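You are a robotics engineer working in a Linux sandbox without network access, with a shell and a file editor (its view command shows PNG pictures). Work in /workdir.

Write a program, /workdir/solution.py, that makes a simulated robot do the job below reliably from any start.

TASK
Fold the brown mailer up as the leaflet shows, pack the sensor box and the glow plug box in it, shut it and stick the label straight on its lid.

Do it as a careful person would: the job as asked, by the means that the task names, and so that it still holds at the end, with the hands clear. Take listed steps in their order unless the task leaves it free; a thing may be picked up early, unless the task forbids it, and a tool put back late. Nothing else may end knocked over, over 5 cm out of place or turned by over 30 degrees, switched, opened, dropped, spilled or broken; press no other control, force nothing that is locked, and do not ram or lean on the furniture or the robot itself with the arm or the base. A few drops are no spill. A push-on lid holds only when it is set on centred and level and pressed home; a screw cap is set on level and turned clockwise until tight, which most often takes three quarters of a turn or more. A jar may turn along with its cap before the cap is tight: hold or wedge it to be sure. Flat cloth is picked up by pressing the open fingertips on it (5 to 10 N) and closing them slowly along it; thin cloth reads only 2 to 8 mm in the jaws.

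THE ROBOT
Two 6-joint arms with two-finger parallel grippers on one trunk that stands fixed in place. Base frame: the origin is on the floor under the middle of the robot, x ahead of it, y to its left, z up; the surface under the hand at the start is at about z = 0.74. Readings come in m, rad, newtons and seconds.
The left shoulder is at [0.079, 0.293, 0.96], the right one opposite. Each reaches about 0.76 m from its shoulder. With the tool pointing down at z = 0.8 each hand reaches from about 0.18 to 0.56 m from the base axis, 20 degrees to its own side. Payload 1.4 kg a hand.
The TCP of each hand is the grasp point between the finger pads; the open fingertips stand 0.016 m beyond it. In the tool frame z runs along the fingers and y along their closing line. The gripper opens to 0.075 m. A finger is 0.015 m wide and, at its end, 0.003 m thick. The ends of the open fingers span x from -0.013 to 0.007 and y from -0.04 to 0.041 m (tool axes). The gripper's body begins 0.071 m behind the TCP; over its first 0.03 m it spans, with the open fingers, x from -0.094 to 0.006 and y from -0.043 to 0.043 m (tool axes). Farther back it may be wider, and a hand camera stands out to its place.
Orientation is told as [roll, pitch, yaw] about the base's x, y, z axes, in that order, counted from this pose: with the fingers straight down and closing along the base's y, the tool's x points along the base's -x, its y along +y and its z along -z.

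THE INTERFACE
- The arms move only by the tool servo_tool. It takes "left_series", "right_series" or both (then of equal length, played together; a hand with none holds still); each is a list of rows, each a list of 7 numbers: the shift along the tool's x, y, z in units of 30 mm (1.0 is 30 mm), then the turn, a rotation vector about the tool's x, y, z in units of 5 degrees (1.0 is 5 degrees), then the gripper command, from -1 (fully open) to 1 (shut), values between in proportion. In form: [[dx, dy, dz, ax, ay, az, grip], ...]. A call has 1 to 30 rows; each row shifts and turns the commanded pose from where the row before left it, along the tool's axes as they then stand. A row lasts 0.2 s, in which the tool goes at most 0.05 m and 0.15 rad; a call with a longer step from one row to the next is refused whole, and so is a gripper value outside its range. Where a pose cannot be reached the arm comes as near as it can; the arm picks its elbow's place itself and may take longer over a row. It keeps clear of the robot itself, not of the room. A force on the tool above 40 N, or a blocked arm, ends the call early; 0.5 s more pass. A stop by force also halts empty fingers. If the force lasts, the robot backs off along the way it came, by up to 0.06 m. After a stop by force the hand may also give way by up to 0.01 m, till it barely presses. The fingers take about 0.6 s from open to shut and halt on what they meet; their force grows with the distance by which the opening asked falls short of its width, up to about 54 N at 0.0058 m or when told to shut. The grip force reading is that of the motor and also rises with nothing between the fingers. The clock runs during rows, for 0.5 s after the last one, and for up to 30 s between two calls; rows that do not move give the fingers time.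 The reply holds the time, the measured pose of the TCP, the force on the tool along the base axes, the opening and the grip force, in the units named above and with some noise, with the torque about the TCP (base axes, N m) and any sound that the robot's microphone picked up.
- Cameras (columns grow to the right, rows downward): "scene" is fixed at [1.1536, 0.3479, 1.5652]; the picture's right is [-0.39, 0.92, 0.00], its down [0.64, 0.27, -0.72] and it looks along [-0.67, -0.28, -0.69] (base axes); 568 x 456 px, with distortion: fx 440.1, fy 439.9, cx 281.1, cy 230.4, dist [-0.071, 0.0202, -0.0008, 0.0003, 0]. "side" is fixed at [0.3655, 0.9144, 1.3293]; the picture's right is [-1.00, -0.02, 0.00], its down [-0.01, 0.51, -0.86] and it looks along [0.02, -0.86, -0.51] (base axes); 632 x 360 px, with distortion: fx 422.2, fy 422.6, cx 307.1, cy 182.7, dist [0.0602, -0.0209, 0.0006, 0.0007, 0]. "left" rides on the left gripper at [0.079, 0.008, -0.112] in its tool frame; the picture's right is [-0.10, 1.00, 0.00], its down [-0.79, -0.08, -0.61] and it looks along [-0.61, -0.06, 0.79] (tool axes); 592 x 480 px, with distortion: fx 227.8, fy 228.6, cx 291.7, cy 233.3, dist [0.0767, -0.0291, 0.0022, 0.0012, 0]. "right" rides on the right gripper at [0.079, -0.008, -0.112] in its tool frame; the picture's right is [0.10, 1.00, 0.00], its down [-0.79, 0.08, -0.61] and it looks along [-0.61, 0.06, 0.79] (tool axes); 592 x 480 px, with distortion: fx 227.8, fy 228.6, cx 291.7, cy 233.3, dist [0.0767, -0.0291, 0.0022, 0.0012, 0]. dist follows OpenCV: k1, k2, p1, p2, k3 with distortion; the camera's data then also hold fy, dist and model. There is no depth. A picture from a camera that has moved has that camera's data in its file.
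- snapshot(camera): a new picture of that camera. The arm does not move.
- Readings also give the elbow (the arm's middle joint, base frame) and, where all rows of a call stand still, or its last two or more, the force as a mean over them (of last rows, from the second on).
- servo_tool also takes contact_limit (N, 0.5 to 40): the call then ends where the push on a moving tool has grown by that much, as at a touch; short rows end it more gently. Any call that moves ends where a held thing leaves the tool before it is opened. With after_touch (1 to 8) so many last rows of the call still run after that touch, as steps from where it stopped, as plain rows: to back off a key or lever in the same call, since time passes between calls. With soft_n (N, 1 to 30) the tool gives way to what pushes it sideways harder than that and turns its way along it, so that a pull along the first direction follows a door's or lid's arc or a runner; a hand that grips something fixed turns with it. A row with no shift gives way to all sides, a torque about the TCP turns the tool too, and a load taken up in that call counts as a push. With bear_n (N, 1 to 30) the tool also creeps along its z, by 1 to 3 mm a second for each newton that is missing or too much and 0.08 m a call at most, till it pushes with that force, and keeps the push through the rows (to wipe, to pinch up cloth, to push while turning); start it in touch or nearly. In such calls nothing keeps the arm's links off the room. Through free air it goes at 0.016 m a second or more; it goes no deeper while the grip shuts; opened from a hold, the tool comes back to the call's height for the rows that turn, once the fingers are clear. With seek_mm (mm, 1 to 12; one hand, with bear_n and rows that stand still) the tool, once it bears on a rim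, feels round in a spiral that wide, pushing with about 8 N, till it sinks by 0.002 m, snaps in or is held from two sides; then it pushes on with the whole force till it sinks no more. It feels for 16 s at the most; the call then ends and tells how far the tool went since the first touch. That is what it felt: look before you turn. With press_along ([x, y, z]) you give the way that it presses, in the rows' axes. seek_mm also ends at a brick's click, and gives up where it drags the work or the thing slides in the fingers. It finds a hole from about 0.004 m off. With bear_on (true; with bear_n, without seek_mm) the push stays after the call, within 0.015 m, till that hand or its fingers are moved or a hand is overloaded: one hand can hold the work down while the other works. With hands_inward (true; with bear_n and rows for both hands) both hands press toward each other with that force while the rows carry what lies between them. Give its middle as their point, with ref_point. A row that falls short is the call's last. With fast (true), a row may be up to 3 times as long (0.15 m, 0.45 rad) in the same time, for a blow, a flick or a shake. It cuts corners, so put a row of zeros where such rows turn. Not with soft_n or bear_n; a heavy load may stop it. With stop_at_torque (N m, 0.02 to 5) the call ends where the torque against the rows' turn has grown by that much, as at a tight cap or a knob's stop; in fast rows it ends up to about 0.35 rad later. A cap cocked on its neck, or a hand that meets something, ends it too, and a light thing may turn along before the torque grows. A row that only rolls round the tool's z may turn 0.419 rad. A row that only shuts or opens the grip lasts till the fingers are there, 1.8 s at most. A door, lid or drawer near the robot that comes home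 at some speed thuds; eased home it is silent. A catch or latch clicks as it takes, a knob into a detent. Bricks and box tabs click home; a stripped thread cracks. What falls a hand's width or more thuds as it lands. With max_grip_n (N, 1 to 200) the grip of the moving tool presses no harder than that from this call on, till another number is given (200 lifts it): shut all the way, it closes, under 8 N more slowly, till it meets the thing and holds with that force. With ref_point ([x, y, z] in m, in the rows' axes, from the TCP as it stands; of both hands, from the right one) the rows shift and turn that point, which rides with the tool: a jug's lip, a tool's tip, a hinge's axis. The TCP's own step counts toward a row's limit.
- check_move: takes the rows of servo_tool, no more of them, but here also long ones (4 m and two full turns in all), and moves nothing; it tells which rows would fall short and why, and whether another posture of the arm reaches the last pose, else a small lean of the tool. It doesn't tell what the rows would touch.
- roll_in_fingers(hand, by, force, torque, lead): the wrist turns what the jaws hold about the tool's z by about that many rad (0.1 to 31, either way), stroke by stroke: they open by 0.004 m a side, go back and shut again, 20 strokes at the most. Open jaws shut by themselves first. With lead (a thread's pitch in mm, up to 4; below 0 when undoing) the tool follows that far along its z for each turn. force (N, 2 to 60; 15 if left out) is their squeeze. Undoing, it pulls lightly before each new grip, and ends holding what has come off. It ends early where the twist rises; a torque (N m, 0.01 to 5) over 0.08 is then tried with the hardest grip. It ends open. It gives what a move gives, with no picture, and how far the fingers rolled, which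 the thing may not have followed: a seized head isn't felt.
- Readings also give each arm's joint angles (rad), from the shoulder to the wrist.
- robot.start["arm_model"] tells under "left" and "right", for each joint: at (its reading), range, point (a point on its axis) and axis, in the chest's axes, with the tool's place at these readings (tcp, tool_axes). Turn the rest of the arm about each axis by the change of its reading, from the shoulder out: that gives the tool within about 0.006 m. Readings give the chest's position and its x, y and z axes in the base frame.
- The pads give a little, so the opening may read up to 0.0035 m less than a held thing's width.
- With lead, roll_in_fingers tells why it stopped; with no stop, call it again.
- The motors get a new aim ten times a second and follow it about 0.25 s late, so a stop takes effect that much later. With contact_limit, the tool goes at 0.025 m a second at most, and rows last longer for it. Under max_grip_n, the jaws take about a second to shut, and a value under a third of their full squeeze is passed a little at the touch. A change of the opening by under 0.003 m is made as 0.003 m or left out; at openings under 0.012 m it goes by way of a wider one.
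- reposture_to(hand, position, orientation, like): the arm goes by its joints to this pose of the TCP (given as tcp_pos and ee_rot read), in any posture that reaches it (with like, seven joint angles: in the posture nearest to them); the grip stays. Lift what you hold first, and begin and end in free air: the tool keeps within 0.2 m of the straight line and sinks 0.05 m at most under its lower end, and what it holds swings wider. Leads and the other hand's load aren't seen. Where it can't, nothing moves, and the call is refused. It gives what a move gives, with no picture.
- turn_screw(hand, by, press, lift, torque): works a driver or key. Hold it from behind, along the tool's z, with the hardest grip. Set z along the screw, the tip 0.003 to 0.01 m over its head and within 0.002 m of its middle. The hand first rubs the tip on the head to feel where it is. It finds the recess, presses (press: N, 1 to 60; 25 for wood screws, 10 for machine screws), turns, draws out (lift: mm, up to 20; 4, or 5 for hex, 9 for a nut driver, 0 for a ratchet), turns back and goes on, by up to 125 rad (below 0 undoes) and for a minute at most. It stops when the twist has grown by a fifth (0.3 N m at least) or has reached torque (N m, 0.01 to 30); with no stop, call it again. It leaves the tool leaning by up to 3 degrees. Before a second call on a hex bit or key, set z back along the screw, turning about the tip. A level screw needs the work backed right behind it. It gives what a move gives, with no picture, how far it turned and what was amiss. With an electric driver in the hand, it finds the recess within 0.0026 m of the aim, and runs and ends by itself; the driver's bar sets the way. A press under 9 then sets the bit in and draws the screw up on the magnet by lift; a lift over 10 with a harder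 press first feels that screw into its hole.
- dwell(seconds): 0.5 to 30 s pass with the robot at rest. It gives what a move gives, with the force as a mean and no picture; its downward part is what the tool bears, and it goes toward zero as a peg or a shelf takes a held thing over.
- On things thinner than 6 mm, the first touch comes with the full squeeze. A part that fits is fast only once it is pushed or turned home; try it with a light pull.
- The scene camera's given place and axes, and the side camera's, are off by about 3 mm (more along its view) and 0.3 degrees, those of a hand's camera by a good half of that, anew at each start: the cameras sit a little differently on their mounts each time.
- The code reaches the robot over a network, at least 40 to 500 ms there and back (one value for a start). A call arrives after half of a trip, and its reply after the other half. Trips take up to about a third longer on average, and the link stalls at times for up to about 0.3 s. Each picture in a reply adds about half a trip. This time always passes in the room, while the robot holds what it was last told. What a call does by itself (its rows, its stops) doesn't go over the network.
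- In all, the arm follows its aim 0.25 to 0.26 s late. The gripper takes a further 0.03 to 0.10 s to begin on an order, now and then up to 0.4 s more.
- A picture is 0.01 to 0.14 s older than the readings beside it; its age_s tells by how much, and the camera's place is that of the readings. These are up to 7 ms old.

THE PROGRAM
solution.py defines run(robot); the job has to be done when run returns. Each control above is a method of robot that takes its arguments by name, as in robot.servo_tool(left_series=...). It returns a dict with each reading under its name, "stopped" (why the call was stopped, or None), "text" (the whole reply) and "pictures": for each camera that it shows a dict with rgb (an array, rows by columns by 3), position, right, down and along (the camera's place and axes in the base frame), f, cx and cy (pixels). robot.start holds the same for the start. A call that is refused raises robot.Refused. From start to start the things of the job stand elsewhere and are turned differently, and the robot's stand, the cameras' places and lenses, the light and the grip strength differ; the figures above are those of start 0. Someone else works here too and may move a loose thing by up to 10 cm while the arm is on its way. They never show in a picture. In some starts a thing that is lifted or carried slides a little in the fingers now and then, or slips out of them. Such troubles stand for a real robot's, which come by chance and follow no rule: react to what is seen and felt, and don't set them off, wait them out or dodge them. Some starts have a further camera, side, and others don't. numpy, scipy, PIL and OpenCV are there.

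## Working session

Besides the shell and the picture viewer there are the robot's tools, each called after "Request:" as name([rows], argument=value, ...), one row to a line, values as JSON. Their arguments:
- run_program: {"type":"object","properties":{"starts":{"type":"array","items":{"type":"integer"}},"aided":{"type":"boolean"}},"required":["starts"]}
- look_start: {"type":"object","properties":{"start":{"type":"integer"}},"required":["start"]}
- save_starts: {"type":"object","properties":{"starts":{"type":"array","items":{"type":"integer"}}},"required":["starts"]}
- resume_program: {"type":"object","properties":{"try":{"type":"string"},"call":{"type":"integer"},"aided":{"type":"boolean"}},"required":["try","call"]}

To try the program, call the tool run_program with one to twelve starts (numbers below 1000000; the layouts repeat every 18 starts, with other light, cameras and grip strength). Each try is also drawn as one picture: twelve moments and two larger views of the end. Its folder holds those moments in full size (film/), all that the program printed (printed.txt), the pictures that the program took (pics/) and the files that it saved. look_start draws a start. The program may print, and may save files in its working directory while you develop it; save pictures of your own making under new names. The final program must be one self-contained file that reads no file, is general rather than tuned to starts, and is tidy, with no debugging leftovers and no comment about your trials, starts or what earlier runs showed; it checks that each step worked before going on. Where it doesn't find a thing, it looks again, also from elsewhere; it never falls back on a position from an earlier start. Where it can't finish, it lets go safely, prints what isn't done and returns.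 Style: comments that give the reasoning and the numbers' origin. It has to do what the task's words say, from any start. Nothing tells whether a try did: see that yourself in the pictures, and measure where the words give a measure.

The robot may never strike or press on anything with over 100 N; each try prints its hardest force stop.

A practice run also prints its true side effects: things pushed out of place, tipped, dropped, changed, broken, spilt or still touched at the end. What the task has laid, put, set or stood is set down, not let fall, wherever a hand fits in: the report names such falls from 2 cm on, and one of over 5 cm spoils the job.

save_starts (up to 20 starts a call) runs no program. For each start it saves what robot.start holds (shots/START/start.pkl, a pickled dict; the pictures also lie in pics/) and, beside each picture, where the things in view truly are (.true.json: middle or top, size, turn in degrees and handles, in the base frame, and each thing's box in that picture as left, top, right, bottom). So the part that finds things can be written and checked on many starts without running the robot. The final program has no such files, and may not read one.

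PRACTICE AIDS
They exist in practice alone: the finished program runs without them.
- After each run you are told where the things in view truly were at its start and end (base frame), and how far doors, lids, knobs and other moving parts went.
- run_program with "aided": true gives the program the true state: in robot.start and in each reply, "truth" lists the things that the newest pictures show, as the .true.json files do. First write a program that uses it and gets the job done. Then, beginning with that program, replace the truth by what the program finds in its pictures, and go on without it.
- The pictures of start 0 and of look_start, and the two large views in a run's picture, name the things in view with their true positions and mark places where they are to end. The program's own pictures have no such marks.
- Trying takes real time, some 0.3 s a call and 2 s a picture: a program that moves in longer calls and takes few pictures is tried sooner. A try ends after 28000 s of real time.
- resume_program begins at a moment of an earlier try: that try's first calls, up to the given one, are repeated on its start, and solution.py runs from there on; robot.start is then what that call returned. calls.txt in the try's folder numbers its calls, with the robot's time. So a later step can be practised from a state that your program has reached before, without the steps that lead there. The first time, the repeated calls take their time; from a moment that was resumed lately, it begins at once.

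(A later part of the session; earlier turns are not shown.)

```bash
cd /workdir && cat src/75_handle.py
```

```text
# ------------------------------------------------------------------ holding and moving things

HOLD_N, DRAG_N, GENTLE_N = 25.0, 11.0, 9.0
NEAR_EDGE = 0.30                   # the table begins up to 0.28 m ahead of the robot
CLEAR_Y = 0.42                     # the blank and the hands sweep the table up to here
WORK_PLACES = grid_of(np.arange(0.35, 0.53, 0.0125), np.arange(-0.14, 0.29, 0.02), rad(np.arange(-130, 6, 5)))


class Handler(Watcher):
    """Holds, slides and carries the mailer and the boxes."""

    def go(self, hand, aim):
        """Travels to an aim in the mailer's frame and makes sure that the mailer is still there."""
        self.reach(hand, aim.within(self.tracker.frame))
        before = self.tracker["mailer"][:3].copy()
        self.glance(hand)
        if way_length(way_between(before, self.tracker["mailer"][:3])) > 0.015:
            raise Moved("the mailer keeps moving")

    def roomiest(self, hand, aims):
        """The first of some aims in the mailer's frame that leaves room to the other arm, or else the best."""
        chain, poses = self.chains[hand], self.tracker.frame @ np.array([aim.at for aim in aims])
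        between_arms = apart(arm_balls(chain, np.nan_to_num(chain.angles(poses)), 0), self.balls(OTHER[hand]))
        return aims[np.argmax(np.minimum(self.comfort(hand, poses, 0, self.things.values()), between_arms / 0.02).clip(max=1))]

    def trim(self, hand):
        """Takes out what friction leaves of a move; returns the force that this takes."""
        self.drive(hand, [], limit=4, tolerance=0.0015, tries=2)
        return self.arms[hand].push[:3]

    def arrive(self, hand, aim):
        self.move(hand, self.placed([aim]))
        return self.trim(hand)

    def pin(self, hand, aim, force=HOLD_N, way=0.06 * Z):
        """Presses the fingertips on the mailer, coming in from the given way."""
        self.go(hand, aim.moved(way))
        self.press(hand, aim.within(self.tracker.frame), force)

    def press(self, hand, aim, force):
        """Down by position first: force alone would bend the soft wrist and slide the tips."""
        self.move(hand, [aim.moved(0.008 * Z)])
        trim = self.trim(hand) * [1, 1, 0]
        self.lean_on(hand, aim.moved(-0.006 * Z).pushing(trim), aim, force)

    def lean_on(self, hand, first, aim, force):
        """The joints' friction adds to the force that is read, so the robot may stop; then less has to do."""
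        for share in (1, 0.7, 0.5):
            if self.move(hand, [first, aim.pushing(-share * force * Z)], 0.06):
                return

    def let_go(self, hand, *way):
        here = Aim(self.goal(hand))
        self.move(hand, [here, here.moved(0.01 * Z)] + [here.moved(self.tracker.frame[:3, :3] @ step) for step in way], 0.12)

    def release(self, hand, width=0.034, distance=0.06):
        here = Aim(self.goal(hand))
        self.move(hand, [here], 0.1)
        self.grip(hand, width, max_grip_n=200)
        self.move(hand, [backed(here, distance)])

    def ease(self, hand, aims):
        """Goes back with a springy flap: the force is gone by the third aim."""
        force = self.arms[hand].push[:3]
        self.move(hand, [aim.pushing(force * max(0, 1 - (i + 1) / 3)) for i, aim in enumerate(self.placed(aims))], 0.12)

    def pinch(self, hand, grasp, distance, near):
        """Takes a standing panel between the jaws, lining them up just before it."""
        self.go(hand, backed(grasp, distance))
        self.arrive(hand, backed(grasp, near))
        self.arrive(hand, grasp)
        self.grip(hand, 0)

    def clamp(self, hand, wall):
        """Holds the mailer down by its front wall, kept upright, or by a finished side wall."""
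        if self.clamped == (hand, wall):
            return
        self.unclamp()
        if wall == "front":
            self.pinch(hand, front_grasp(OTHER[hand], self.angle("front"), width=30), 0.05, 0.028)
        else:
            self.pinch(hand, side_grasp(hand, 42, width=34), 0.06, 0.04)
        self.clamped = hand, wall
        held, = self.placed([clamp_aim(hand, wall)])
        self.lean_on(hand, held, held, HOLD_N)
        if wall == "front":
            self.tracker.expect("front", 90, 3)

    def unclamp(self):
        if self.clamped:
            hand, self.clamped = self.clamped[0], None
            self.release(hand)
            self.glance(hand)

    # -------------------------------------------------------------- finding room

    def mailer_gap(self, places):
        """How far the mailer, folded as it is now, would be from the other things at these places."""
        poses = panel_poses(np.r_[0, 0, 0, self.tracker["mailer"][3:]])
        rim = np.vstack([apply(poses[name], OUTLINES[name]) for name in NAMES]) - TABLE * Z
        rim = rim[np.linalg.norm(rim[:, :2], axis=1) > 0.1][::2]
        return clearance((apply(frame_at(places), rim), 0), self.things.values())

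    def room(self, places, needs):
        """The least comfort of some (hand, aim) pairs with the mailer at each of these places."""
        score, frames = np.full(len(places), 1.3), frame_at(places)
        for hand, aim in needs:
            keep = np.flatnonzero(score > 0)
            poses = frames[keep] @ aim.at
            on_table = 1 + (poses[:, 0, 3] - NEAR_EDGE) / 0.03 + 99 * (aim.at[2, 3] > 0.01)
            push = np.hstack([frames[keep, :3, :3] @ part for part in aim.push.reshape(2, 3)]) if aim.push.any() else None
            score[keep] = np.min([score[keep], on_table, self.comfort(hand, poses, aim.width, self.things.values(), push=push, frames=frames[keep])], 0)
        return score

    def choose_place(self, needs, *later):
        """The place with most room for a step, and for as many later ones as can be; and that room."""
        now = self.tracker["mailer"][:3]
        places = np.vstack([now, WORK_PLACES])
        score = self.room(places, needs)
        places, score = places[score > 0], score[score > 0]
        score = np.minimum(score, self.mailer_gap(places) / 0.02)
        if not (score > 0.05).any():
            raise Failed("there is no room to work on the mailer")
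        worth, lasting = np.interp(score, [-9, 0.8, 1.3], [-9, 0.8, 1]) - 0.4 * way_length(way_between(now, places)), score
        for more in later:
            lasting = np.minimum(lasting, self.room(places, more))
            worth = worth + np.interp(lasting, [0.5, 0.8, 1.3], [0, 0.15, 0.2])
        return places[np.argmax(worth)], score[np.argmax(worth)]

    def next_leg(self, place):
        """The first straight stretch of a way to a place on which the mailer keeps clear of things."""
        now = self.tracker["mailer"][:3]
        short = way_between(now, place)
        ends, vias = [], []
        for change in (short, short - [0, 0, 2 * np.pi * np.sign(short[2])])[:1 + (abs(short[2]) > rad(100))]:
            middle = grid_of(np.arange(0.3, 0.53, 0.03), np.arange(-0.06, 0.25, 0.04), now[2] + change[2] * np.array([0, 0.5, 1]))
            vias += [now + change, *middle]
            ends += [now + change] * (1 + len(middle))
        vias, ends = np.array(vias), np.array(ends)
        length = way_length(vias - now) + way_length(ends - vias) + 0.03 * (vias != ends).any(1)
        wanted, best = min(0.02, self.mailer_gap(np.array([now, place])).min() - 0.004), (-np.inf,)
        for i in np.argsort(length):
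            if way_length(vias[i] - now) > 0.025 or i == 0:
                spare = self.mailer_gap(np.vstack([np.linspace(now, vias[i], 14), np.linspace(vias[i], ends[i], 14)])).min() - wanted
                best = max(best, (min(spare, 0) - 0.01 * length[i], i))
                if spare >= 0:
                    break
        change = vias[best[1]] - now
        return change / np.ceil(abs(change[2]) / rad(65) + 1e-6)     # a wrist can follow about that far

    def settle(self, needs, *later):
        """Moves the mailer until the hands have room for a step."""
        if self.room(self.tracker["mailer"][None, :3], needs)[0] > 0.6:
            return
        for tries in range(10):
            (place, best), now = self.choose_place(needs, *later), self.tracker["mailer"][:3]
            if self.room(now[None], needs)[0] > (0.6 - 0.05 * tries) * min(1, best) and way_length(way_between(now, place)) < 0.03:
                return
            self.unclamp()
            self.trace(f"to {place[:2] * 1000} {deg(place[2]):.0f} room {best:.2f}")
            change = self.next_leg(place)
            shifts = [self.carry] if self.angle("front") > 65 and self.angle("lid") < 45 else [self.drag, partial(self.drag, detour=0)]
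            if not any(shift(change * share) for share in (1, 0.5, 0.25) for shift in shifts):
                raise Failed("the hands cannot move the mailer where it is needed")
            self.look()
        raise Failed("the mailer does not stay where it is needed")

    def drag(self, change, detour=1):
        """Slides the mailer by x, y, yaw under a fingertip of each hand; False if they cannot reach."""
        state = self.tracker["mailer"].copy()
        # Fingertips creep over the card by about a fifth of their way, and lose the first few mm.
        places = state[:3] + np.linspace(0, 1.17 + 0.006 / way_length(change), 7)[:, None] * change
        # They slip when they turn it on the spot, but not while it slides: so it is taken aside and back.
        aside = detour * np.interp(0.3 * abs(change[2]) - np.linalg.norm(change[:2]), [0, 0.01, 0.07], [0, 0.02, 0.035])
        middles = places[3] + aside * np.array([heading(a) for a in rad(np.arange(0, 360, 45))])
        middle = middles[np.argmax(3 * np.minimum(self.mailer_gap(middles), 0.03) - np.linalg.norm(middles[:, :2] - WORK_PLACES[:, :2].mean(0), axis=1))]
        frames = frame_at(places + np.bartlett(7)[:, None] * (middle - places[3]))
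        poses = panel_poses(state)
        if self.angle("lid") > 80:
            spots, flat, standing = [mm(x, y, 69) for x in (-62, 62) for y in (-25, 0, 25)], ["lid"], []
        else:
            flat = [name for name in NAMES if poses[name][2, 2] > 0.998]
            standing = panel_blocks(state, [name for name in NAMES if poses[name][2, 2] < 0.9])
            spots = [mm(x, y, 2.8) for x in (-55, 0, 55) for y in (-85, 0, 88, 173, 245)] + [mm(x, 0, 2.8) for x in (-195, -125, 125, 195)]
        ground = [(back, low - 0.02 * Z, high + 0.02 * Z) for back, low, high in panel_blocks(state, flat)]
        options = {hand: [] for hand in HANDS}
        for hand in HANDS:
            chain = self.chains[hand]
            for spot in spots:
                point = apply(frames[3], spot)
                # A finger that creeps off the card's edge would jam on the table.
                creep = 0.3 * (apply(frames[-1], spot) - apply(frames[0], spot)) @ frames[3, :3, :3]
                around = apply(frames[0], spot + creep + 0.012 * np.array([X, -X, Y, -Y]))
                if clearance((around[:, None], 0), ground).max() > 0.002 or clearance((apply(frames[0], [spot]), 0), ground) > 0:
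                    continue
                home = (chain.point[0] - point) * [1, 1, 0]
                push = np.c_[DRAG_N * (0.4 * unit(np.gradient(apply(frames, [spot])[:, 0], axis=0)) - Z), np.zeros((7, 3))]
                for camera, lean, toward in [(camera, *way) for camera in (0, 60, -60)
                                             for way in ((0, home), (25, home), (25, -SIDE[hand] * Y))]:
                    path = frames @ inverse(frames[3]) @ tool(point, turn(Z * rad(camera)) @ home, lean, toward)
                    score = self.comfort(hand, path, 0, self.things.values(), push=push, frames=frames).min()
                    if score > 0.4 and path[:, 0, 3].min() > NEAR_EDGE - 0.06 * (spot[2] < 0.01):
                        balls = arm_balls(chain, chain.angles(path), 0)
                        options[hand].append((min(score, clearance((balls[0][0], balls[1]), standing) / 0.025), path, balls))
        best = (0.4, None)
        for left in options["left"]:
            for right in options["right"]:
                score = min(left[0], right[0], np.interp(gap(left[1][0], right[1][0])[0], [0, 0.1, 0.35], [0, 0.6, 1.2]))
                if score > best[0]:
                    score = min(score, apart(left[2], right[2]).min() / 0.05)
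                    best = max(best, (score, (left[1], right[1])), key=lambda option: option[0])
        if best[1] is None:
            return False
        for hand, path in zip(HANDS, best[1]):
            self.go(hand, Aim(inverse(frames[0]) @ shifted(path[0], 0.04 * Z), 0.004))
        paths = {hand: self.tracker.frame @ inverse(frames[0]) @ path for hand, path in zip(HANDS, best[1])}
        self.move_both({hand: [Aim(shifted(path[0], 0.008 * Z)), Aim(path[0], force=-DRAG_N * Z)] for hand, path in paths.items()}, 0.08)
        # The table's friction, about 0.4 of the push, is made up for ahead of time.
        self.move_both({hand: [Aim(B, force=DRAG_N * (0.4 * unit((B - A)[:3, 3]) - Z)) for A, B in zip(path, path[1:])]
                        for hand, path in paths.items()}, 0.08)
        for _ in range(3):
            if max(np.linalg.norm(self.behind(hand)[:2]) for hand in HANDS) > 0.008:
                self.move_both({hand: [Aim(path[-1], force=self.arms[hand].push[:3] + 0.7 * self.correction(hand, np.array([X, Y])))]
                                for hand, path in paths.items()})
        ends = {hand: Aim(pose(self.tip(hand)[:3, 3], self.goal(hand)[:3, :3])) for hand in HANDS}
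        self.move_both({hand: [end.pushing(-DRAG_N * Z), end, end.moved(0.05 * Z)] for hand, end in ends.items()}, 0.1)
        self.tracker.expect_place(state[:3] + change, 0.02)
        return True

    def carry(self, change):
        """Moves the mailer by x, y, yaw by its front wall; False if no hand can."""
        wall, places = self.angle("front"), self.tracker["mailer"][:3] + np.linspace(0, 1, 7)[:, None] * change
        frames = frame_at(places)
        panels = panel_blocks(self.tracker["mailer"], [name for name in NAMES if name != "front"])

        def score(way):
            hand, grasp = way
            entry = frames[0] @ np.array([grasp.at, backed(grasp, 0.05).at])
            return min(self.comfort(hand, frames @ grasp.at, 0, self.things.values(), frames=frames).min(),
                       self.comfort(hand, entry, grasp.width, panels, 0.008).min(), 1.2 - abs(grasp.at[0, 2]) / 2)

        hand, grasp = max(((hand, front_grasp(side, wall, x, lean, 30)) for hand in HANDS for side in HANDS
                           for x in (-44, -26, 26) for lean in (0, 16, 32)), key=score)
        if score((hand, grasp)) < 0.35:
            return False
        self.park(OTHER[hand])
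        self.pinch(hand, grasp, 0.05, 0.025)
        grasp = Aim(grasp.at)
        self.move(hand, [grasp.moved(0.01 * Z).within(frame) for frame in frames], 0.06)
        self.tracker.expect_place(places[-1], 0.006)
        self.arrive(hand, grasp)
        self.release(hand, 0.03, 0.05)
        return True

    # -------------------------------------------------------------- the boxes

    def box_way(self, name):
        """How the left hand best takes a box from the table: comfort, flip and lean."""
        back, low, high = self.things[name]
        others = [thing for thing in self.obstacles() if thing is not self.things[name]]

        def score(flip, lean):
            grasp = box_grasp(flip, lean).within(inverse(back))
            poses = np.array([aim.at for aim in (grasp.moved(0.008 * Z), backed(grasp, 0.06), grasp.moved(0.04 * Z))])
            return min(1, self.comfort("left", poses, 2 * high[1] + 0.03, others, 0.008).min()) - lean / 100

        return max((score(flip, lean), flip, lean) for flip in (1, -1) for lean in (0, 10, 20, 30))

    def draw_near(self, name):
        """Slides a box that cannot be taken where it lies, with both fingertips on its top."""
        back, _, high = self.things[name]
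        frame = inverse(back)
        others = [thing for key, thing in self.things.items() if key != name]
        home = unit((self.chains["left"].point[0] - frame[:3, 3]) * [1, 1, 0])
        far = np.linalg.norm(self.chains["left"].point[0, :2] - frame[:2, 3]) > 0.5
        top = Aim(tool(frame[:3, 3] + high[2] * Z, home, 45 if far else 0), 0.02)
        steps = [0.08 * home] if far else [0.06 * heading(a) for a in rad(np.arange(-90, 91, 30))]
        step = max(steps, key=lambda step: clearance((frame[None, :3, 3] + step, 0), others + [BEAM]))
        self.reach("left", top.moved(0.035 * Z))
        self.press("left", top, 6)
        self.move("left", [top.moved(step).pushing(6 * (0.4 * unit(step) - Z))], 0.06)
        self.let_go("left", 0.05 * Z)

    def take(self, name):
        """The left hand lifts a box off the table; returns the lean that it holds it with."""
        for _ in range(6):
            score, flip, lean = self.box_way(name)
            back, _, high = self.things[name]
            grasp = box_grasp(flip, lean, 2 * high[1] + 0.03)
            if score < 0.1:
                self.draw_near(name)
            else:
                self.reach("left", backed(grasp.within(inverse(back)), 0.06))
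            self.find_box(name)
            distance, angle = gap(inverse(back), inverse(self.things[name][0]))
            if score < 0.1 or distance > 0.015 or angle > rad(15):
                continue
            grasp = grasp.within(inverse(self.things[name][0]))
            for aim in (backed(grasp, 0.025), grasp):
                self.move("left", [aim])
                self.trim("left")
            self.grip("left", 0, max_grip_n=GENTLE_N)
            if abs(self.width("left") - 2 * high[1]) < 0.007:
                self.move("left", [Aim(grasp.at).moved(0.02 * Z)], 0.08)
            if abs(self.width("left") - 2 * high[1]) < 0.007:
                middle = np.linspace(-1, 1, 5)[:, None] * (high[0] - 0.01) * X + high[2] / 2 * Z
                self.arms["left"].load = np.c_[apply(inverse(box_grasp(flip, lean).at), middle), np.full(5, 0.016)]
                del self.things[name]
                self.trace(f"taken {flip} {lean}")
                return lean
            self.release("left", grasp.width)
            self.find_box(name)
        raise Failed(f"the {name} cannot be picked up")

    def bear(self, aim):
        """Carries the box in the left hand to an aim in the base frame."""
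        self.reach("left", aim)
        if self.width("left") < 0.012:
            self.arms["left"].load = NO_LOAD
            raise Moved("a box keeps slipping out of the hand")

    def put_down(self, aim, spare, distance):
        """Lowers the box onto what is under it, opens by that much and backs off."""
        self.move("left", [backed(aim, 0.002)])
        self.trim("left")
        self.move("left", [backed(aim, -0.002)])
        self.grip("left", min(FULL_OPENING, self.width("left") + spare), max_grip_n=200)
        self.arms["left"].load = NO_LOAD
        self.move("left", [backed(aim, distance)], 0.1)

    def aside(self, name):
        """Whether a box lies out of the way of the folding."""
        if name not in self.things:
            return name in self.packed
        back, low, high = self.things[name]
        return apply(inverse(back), grid_of(*zip(low, high)))[:, 1].min() > CLEAR_Y

    def set_aside(self, name):
        lean = self.take(name)
        spots = frame_at(grid_of(np.arange(0.32, 0.56, 0.015), np.arange(0.45, 0.53, 0.015), rad(np.arange(-180, 180, 30))))
        axis = np.linspace(-0.5, 0.5, 5)[:, None] * (BOXES[name][0] - 0.02) * spots[:, None, :3, 0] + spots[:, None, :3, 3]
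        half, grasp = BOXES[name][1] / 2, box_grasp(1, lean)
        score = np.min([self.comfort("left", spots @ aim.at, FULL_OPENING, self.things.values(), 0.012) for aim in (grasp, backed(grasp, 0.06))]
                       + [clearance((axis, half), self.obstacles()) / 0.025, (axis[..., 0].min(1) - NEAR_EDGE) / 0.02,
                          (axis[..., 1].min(1) - half - CLEAR_Y) / 0.025], 0)
        down = grasp.within(spots[np.argmax(np.minimum(score, 1) - spots[:, 0, 3])])
        self.bear(down.moved(0.02 * Z))
        self.put_down(down, 0.025, 0.06)
        self.find_box(name)
```

```bash
cd /workdir && cat src/80_job.py
```

```text
# ------------------------------------------------------------------ the job

class Step:
    """A part of the job: its words, how it is done and checked, the hardest poses that it asks
    of the hands (in the mailer's frame), and the hand and wall that hold the mailer meanwhile."""

    def __init__(self, what, act, done, clamp=None, tries=4, **aims):
        self.what, self.act, self.done, self.clamp, self.tries = what, act, done, clamp, tries
        self.needs = [(hand, aim) for hand in aims for aim in aims[hand]]
        if clamp:
            self.needs += [(clamp[0], backed(clamp_aim(*clamp), 0.055)), (clamp[0], clamp_aim(*clamp).pushing(-HOLD_N * Z))]


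class Job(Handler):
    def __init__(self, robot):
        super().__init__(robot)
        self.latched = set()

    # -------------------------------------------------------------- front and back wall

    def stroke(self, hand, flap):
        """Lifts a flat flap's edge off the table."""
        self.pin(hand, stroke_aim(hand, flap, -2), 18, 0.04 * Z)
        # The jaws shut no farther than the flap is long, or the hind finger would slide onto it.
        length = EDGES[flap][2]
        self.grip(hand, (length - 0.5) / 1000, max_grip_n=200)
        self.grip(hand, (length - 4) / 1000, max_grip_n=13)
        # The first degrees go slowly, so that the unloaded fingertip slides up to the edge before it rises.
        self.move(hand, self.placed([stroke_aim(hand, flap, a, length - 4, 19) for a in (-1.5, -1, -0.5, 0.5, 4, 10, 20, 30, 40)]), 0.1)
        self.trace("stroked", 90)
        self.move(hand, self.placed([stroke_aim(hand, flap, 40, 75, 10)]), max_grip_n=200)
        self.move(hand, self.placed([stroke_aim(hand, flap, a).moved(z * Z) for a, z in ((40, 0.008), (20, 0.04))]), 0.1)

    def raise_back(self):
        self.pin("right", BACK_PIN, 16)
        self.go("left", back_aim(*BACK_START).moved(0.05 * Z))
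        self.arrive("left", back_aim(*BACK_START))
        self.drive("left", self.placed([back_aim(*p) for p in BACK]), tries=2, limit=10)
        self.robot.dwell(seconds=28)
        self.trace("peak", 120)
        out = [back_aim(a, 0, 50, 108, -70, lean, 70) for a, lean in ((140, 32), (115, 38), (95, 46), (78, 50))]
        self.ease("left", out + [backed(out[-1], 0.04)])
        self.let_go("right", mm(0, -40, 40))

    def raise_front(self):
        self.park("right")
        self.pin("left", FRONT_PIN, way=mm(0, -35, 30))
        first = front_aim(0, 80).moved(0.005 * Z)
        self.go("right", first.moved(0.05 * Z))
        self.arrive("right", first)
        way = [(min(self.angle("front") - 6, 20), 60), (25, 56), (45, 52), (70, 50), (90, 50), (115, 50), (140, 48), (156, 46)]
        self.drive("right", self.placed([front_aim(*p) for p in way]), tries=2, limit=10)
        self.robot.dwell(seconds=28)
        self.trace("peak", 80)
        self.ease("right", [front_aim(a, 46) for a in (140, 115, 95, 78)] + [backed(front_aim(78, 46), 0.03)])
        self.let_go("left", mm(0, -25, 30), mm(0, -50, 85))

    # -------------------------------------------------------------- side walls

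    def fold_ear(self, side, wall):
        lean, now = self.angle(wall), self.angle(f"{side} {wall} ear")
        first = ear_aim(side, wall, now, lean, 18, 26)
        self.go(side, backed(first, 0.04))
        self.arrive(side, first)
        # Beyond 90 degrees the push bends the wall outward, so the finger slides down the ear meanwhile.
        way = [ear_aim(side, wall, a, min(90, lean + 6 * (a > 0)), 4, np.interp(a, [70, 130], [26, 12]))
               for a in (now, 10, 50, 75, 100, 125, 146) if a >= now]
        self.drive(side, self.placed(way), limit=8, tries=2)
        self.trace("ear", 100)
        self.robot.dwell(seconds=8)
        out = [ear_aim(side, wall, a, lean, 4, 14) for a in (120, 95, 68)]
        self.ease(side, out + [backed(out[-1], 0.04)])

    def right_back_wall(self, side):
        """Pulls the back wall upright by its ear."""
        lean = self.angle("back")
        grasp = at(side, on_panel("right back ear", (122, 96, 1.4), ear=90, back=lean), -90, 30, -90, 30)
        self.pinch(side, grasp, 0.045, 0.025)
        self.drive(side, self.placed([Aim(about(mm(0, WALL_Y, 1.4), X * rad(96 - lean)) @ grasp.at)]), limit=5, tries=1)
        self.trace("righted", 0)
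        here = Aim(self.goal(side), 0.03)
        self.move(side, [here, backed(here, 0.045)])

    def roll_wall(self, side):
        sprung = self.angle(f"{side} outer") > 30
        if not sprung and not self.latched and self.angle("back") < 84:
            self.right_back_wall(side)
        first, *way = [roll_aim(side, *p) for p in (ROLL_AGAIN if sprung else ROLL_UP) + ROLL_DOWN]
        self.go(side, first.moved(0.04 * Z))
        self.arrive(side, first)
        self.clicks = 0
        self.drive(side, self.placed(way), tries=0)
        self.trace("rolled", 0)
        if self.seat_tabs(side):
            self.latched.add(side)
        self.move(side, self.placed([side_grasp(side, 26, 32)]))
        self.release(side, 0.032, 0.075)

    def seat_tabs(self, side):
        """Pinches the wall, which slides its tabs along the floor to their slots, and works downward
        until both click. Rocking lets the outer pad slip, so that the inner one can draw them in."""
        for width in (0.0085, 0.0095, 0.009, 0.008, 0.01):
            self.move(side, self.placed([side_grasp(side, 36, 22)]), 0.06)
            self.grip(side, width)
            self.trace(f"pinched {self.reading[side + '_finger_force']}", 0)
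            for z, lean in ((34, 44), (32, 22), (28, 40)):
                if self.clicks < 2:
                    self.move(side, self.placed([side_grasp(side, z, lean=lean).pushing(-16 * Z)]), 0.06)
                    self.trace(f"rocked {self.reading[side + '_finger_force']}", 0)
            if self.clicks >= 2:
                return True
        return False

    # -------------------------------------------------------------- packing

    def pack(self, name):
        down = berth_aim(name, self.take(name))
        # The box stays low over the table until it is beside the mailer, in case it slips.
        with suppress(Blocked):
            self.bear(self.placed([down.moved(mm(-170, 0, 16))])[0])
        self.bear(self.placed([down.moved(0.085 * Z)])[0])
        self.glance("left")
        self.arrive("left", backed(down, 0.068))
        self.put_down(self.placed([down])[0], 0.008, 0.085)

    def push_forward(self):
        """Spreads the jaws between the first box and the back wall, which leaves 10 mm for the tuck.

        A plain push would slide the light mailer along."""
        self.go("left", backed(spread_aim(0), 0.085))
        self.arrive("left", spread_aim(0))
        self.move("left", self.placed([spread_aim(t) for t in np.linspace(0.2, 1, 7)]), 0.05)
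        self.drive("left", [], limit=3, tolerance=0.0015, tries=2)
        end = Aim(spread_aim(1).at, 0.03)
        self.move("left", self.placed([end, backed(end, 0.085)]), 0.1)

    # -------------------------------------------------------------- the lid

    def bend_tuck(self):
        def turning(lid, tuck, rest):
            return Aim(tuck_grasp("right", lid, tuck).at, torque=0.23 * rad(tuck - rest) * X)

        self.pinch("right", tuck_grasp("right", self.angle("lid"), self.angle("tuck"), 36), 0.075, 0.055)
        self.move("right", self.placed([turning(-14, 50, 24), turning(-22, 80, 40), turning(-28, 108, 55)]), 0.08)
        self.trace("bent", 90, 10)
        self.move("right", self.placed([turning(-20, 80, 55), turning(-14, 55, 55)]), 0.08)
        self.release("right", 0.04, 0.075)

    def fold_wing(self, side):
        lid, now = self.angle("lid"), rad(self.angle(f"{side} wing"))
        first = wing_aim(side, lid, WING_X + 46 * np.cos(now), 46 * np.sin(now) - 20, 56)
        self.go(side, backed(first, 0.035))
        self.arrive(side, first)
        self.drive(side, self.placed([wing_aim(side, lid, *p) for p in WING]), limit=8, tries=2)
        self.move(side, self.placed([wing_aim(side, lid, 46, 20, 21.5)]), 0.05)
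        self.trace("wing", 60)
        self.robot.dwell(seconds=8)
        self.move(side, self.placed([wing_aim(side, lid, *p) for p in ((52, 40, 50), (80, 42, 56), (115, 36, 56))]), 0.1)

    def tuck_in(self):
        lid, tuck = self.angle("lid"), self.angle("tuck")
        first = tuck_aim(lid, tuck, off=16)
        self.go("right", first.moved(0.03 * Z))
        self.arrive("right", first)
        # Both creases give under the one finger. It stays put only while it pushes square on the tuck,
        # so the lid is given the angle that takes the drag out of the push.
        for tuck in np.linspace(tuck, 98, 9):
            self.drive("right", self.placed([tuck_aim(lid, tuck)]), limit=10, tries=1)
            along = self.tracker.frame[:3, :3] @ turn(X * rad(lid + tuck)) @ Z
            lid = min(45, lid + np.clip(np.interp(tuck, [50, 85], [8, 0]) - 5 * self.arms["right"].push[:3] @ along, -6, 10))
        self.trace(f"tuck {lid:.0f}", 90, 3)
        way = self.placed([tuck_aim(max(a, lid + 2), *rest) for a, *rest in TUCK_IN])
        self.drive("right", way[:2], limit=10, tries=2)
        self.trace("tuck", 90, 3)
        self.drive("right", way[2:], limit=10, tries=2)
        self.trace("pinch", 90, 3)

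    def shut(self):
        self.pin("left", rim_aim("left"), 20, mm(-25, 0, 35))
        if self.angle("lid") > 66 and self.angle("tuck") > 85:
            self.go("right", LID_DOWN[0].moved(0.03 * Z))
        else:
            self.tuck_in()
        self.move("right", self.placed(LID_DOWN), 0.05)
        self.trace("shut", 90, 3)
        self.robot.dwell(seconds=28)
        self.let_go("right", 0.05 * Z)
        self.let_go("left", mm(-25, 0, 35))

    # -------------------------------------------------------------- the label

    def label_way(self):
        """The swing and flip with which the right hand can best both take the label and lay it."""
        feeder = inverse(self.things["feeder"][0])

        def score(way):
            taking = feeder @ np.array([backed(label_aim(-28, 4, 35, *way), 0.035).at, label_aim(-16, 80, 35, *way).at])
            laying = [("right", label_aim(y, z, 45, *way).within(LABEL_SEAT)) for y, z in LAY + [(-58, 36)]]
            here = self.room(self.tracker["mailer"][None, :3], laying)[0]
            return min(1, self.comfort("right", taking, 0.03, panel_blocks(self.tracker["mailer"])).min()) + 0.4 * max(here, 0) - abs(way[0]) / 300

        return max(((swing, flip) for swing in (0, 15, -15, 30, -30) for flip in (1, -1)), key=score)

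    def stick_label(self):
        self.park("left")
        way = self.label_way()
        lay = [label_aim(y, z, 45, *way).within(LABEL_SEAT) for y, z in LAY]
        out = [label_aim(y, z, 45, *way, 14).within(LABEL_SEAT) for y, z in ((-19, 21), (-32, 26), (-58, 36))]
        self.settle([("right", aim) for aim in lay + out] + [("left", LABEL_PINS[0])])
        grasp = label_aim(-28, 4, 35, *way, 30)
        feeder = inverse(self.things["feeder"][0])
        self.reach("right", backed(grasp, 0.035).within(feeder))
        self.find_label()
        if gap(feeder, inverse(self.things["feeder"][0]))[0] > 0.015:
            raise Moved("the label keeps moving")
        feeder = inverse(self.things["feeder"][0])
        for aim in (backed(grasp, 0.02), grasp):
            self.move("right", [aim.within(feeder)])
            self.trim("right")
        self.grip("right", 0)
        self.move("right", [label_aim(y, z, 35, *way).within(feeder) for y, z in ((-26, 14), (-20, 30), (-16, 50), (-16, 80))], 0.04)
        self.trace("label taken", 0)
        self.reach("right", self.placed(lay)[0])
        self.glance("right")
        self.arrive("right", lay[0])
        self.move("right", self.placed(lay[1:]), 0.04)
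        self.pin("left", self.roomiest("left", LABEL_PINS), 8, mm(-15, 0, 35))
        self.move("right", self.placed(out), 0.03)
        self.let_go("left", mm(-15, 0, 35))
        self.trace("label laid", 0)
        self.park("left")
        self.go("right", label_press("right", 27).moved(0.03 * Z))
        for y in (27, 0, -27):
            self.press("right", self.placed([label_press("right", y)])[0], 10)
            self.let_go("right")
        self.let_go("right", 0.05 * Z)

    # -------------------------------------------------------------- the order of work

    def stages(self):
        """The leaflet's steps, in groups within which a step may be undone by a later one."""
        def over(crease, angle):
            return lambda: self.angle(crease) > angle

        def edge(hand, flap):
            crease = f"{hand} {flap}" if flap == "inner" else flap
            return Step(f"lifting the {crease} flap's edge", partial(self.stroke, hand, flap), over(crease, 9), tries=5,
                        **{hand: [stroke_aim(hand, flap, tilt, 75, 20) for tilt in (0, 20, 40)]})

        def side_wall(side, clamp):
            steps = []
            for wall in ("front", "back"):
                first = ear_aim(side, wall, -13, 85, 18, 26)
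                aims = [backed(first, 0.04), first, ear_aim(side, wall, 146, 88), backed(ear_aim(side, wall, 68, 88), 0.04)]
                steps.append(Step(f"folding the {side} {wall} ear", partial(self.fold_ear, side, wall),
                                  over(f"{side} {wall} ear", 70), clamp, **{side: aims}))
            aims = [roll_aim(side, *p) for p in (ROLL_UP + ROLL_DOWN)[::2]] + [backed(side_grasp(side, 18), 0.085)]
            return steps + [Step(f"rolling the {side} wall", partial(self.roll_wall, side), lambda: side in self.latched, clamp, **{side: aims})]

        def box(name):
            return Step(f"packing the {name}", partial(self.pack, name), lambda: name in self.packed,
                        left=[berth_aim(name), berth_aim(name).moved(0.085 * Z), berth_aim(name).moved(mm(-170, 0, 16))])

        def wing(side):
            return Step(f"folding the {side} wing", partial(self.fold_wing, side), over(f"{side} wing", 86), (OTHER[side], "front"),
                        **{side: [backed(wing_aim(side, -12, 128, -20, 56), 0.035), wing_aim(side, -12, *WING[-1])]})

        return [
            [Step(f"moving the {name} out of the way", partial(self.set_aside, name), partial(self.aside, name)) for name in BOXES],
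            [edge("left", "front"), edge("left", "tuck")],
            [Step("raising the back wall", self.raise_back, over("back", 70), right=[BACK_PIN.pushing(-HOLD_N * Z)],
                  left=[back_aim(*p) for p in [BACK_START] + BACK[1::2]])],
            [edge("left", "front"),
             Step("raising the front wall", self.raise_front, over("front", 72), left=[FRONT_PIN.pushing(-HOLD_N * Z)],
                  right=[front_aim(*p) for p in ((0, 80), (45, 52), (90, 50), (120, 48), (156, 46))])],
            [edge("right", "inner"), edge("left", "inner")],
            side_wall("left", ("right", "front")),
            side_wall("right", ("left", "side")),
            [box("glow plug box"),
             Step("making room for the second box", self.push_forward, lambda: self.packed["glow plug box"][1] < -0.02,
                  left=[spread_aim(0), backed(spread_aim(1), 0.085)])],
            [box("sensor box")],
            [Step("bending the tuck", self.bend_tuck, over("tuck", 36), ("left", "front"),
                  right=[backed(tuck_grasp("right", -14, 20, 36), 0.075), tuck_grasp("right", -28, 108)]),
             wing("right"), wing("left"),
             Step("shutting the lid", self.shut, over("lid", 86), left=[rim_aim("left").pushing(-20 * Z)],
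                  right=[tuck_aim(-3, 48, off=16).moved(0.03 * Z), *(tuck_aim(*p) for p in TUCK_IN), LID_DOWN[1]])],
            [Step("sticking the label on", self.stick_label, lambda: self.labelled)],
        ]

    def attempt(self, step, later):
        self.trace("== " + step.what)
        self.settle(step.needs, *[other.needs for other in later[:4]])
        if step.clamp:
            self.clamp(*step.clamp)
        else:
            self.unclamp()
            for hand in set(HANDS) - {hand for hand, _ in step.needs} if step.needs else ():
                self.park(hand)
        step.act()

    def work(self, stages):
        """Does the first step that the pictures show undone until a stage is complete; takes finished stages off the list."""
        while stages:
            step = next((step for step in stages[0] if not step.done()), None)
            if step is None:
                del stages[0]
                continue
            if step.tries <= 0:
                raise Failed(f"{step.what} did not succeed")
            try:
                self.attempt(step, sum(stages, [])[stages[0].index(step) + 1:])
                step.tries -= 1
            except (Failed, self.robot.Refused) as trouble:
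                print(f"{step.what}: {trouble}")
                step.tries -= 0.5 if isinstance(trouble, Moved) else 1
                self.withdraw()
            self.look()
```

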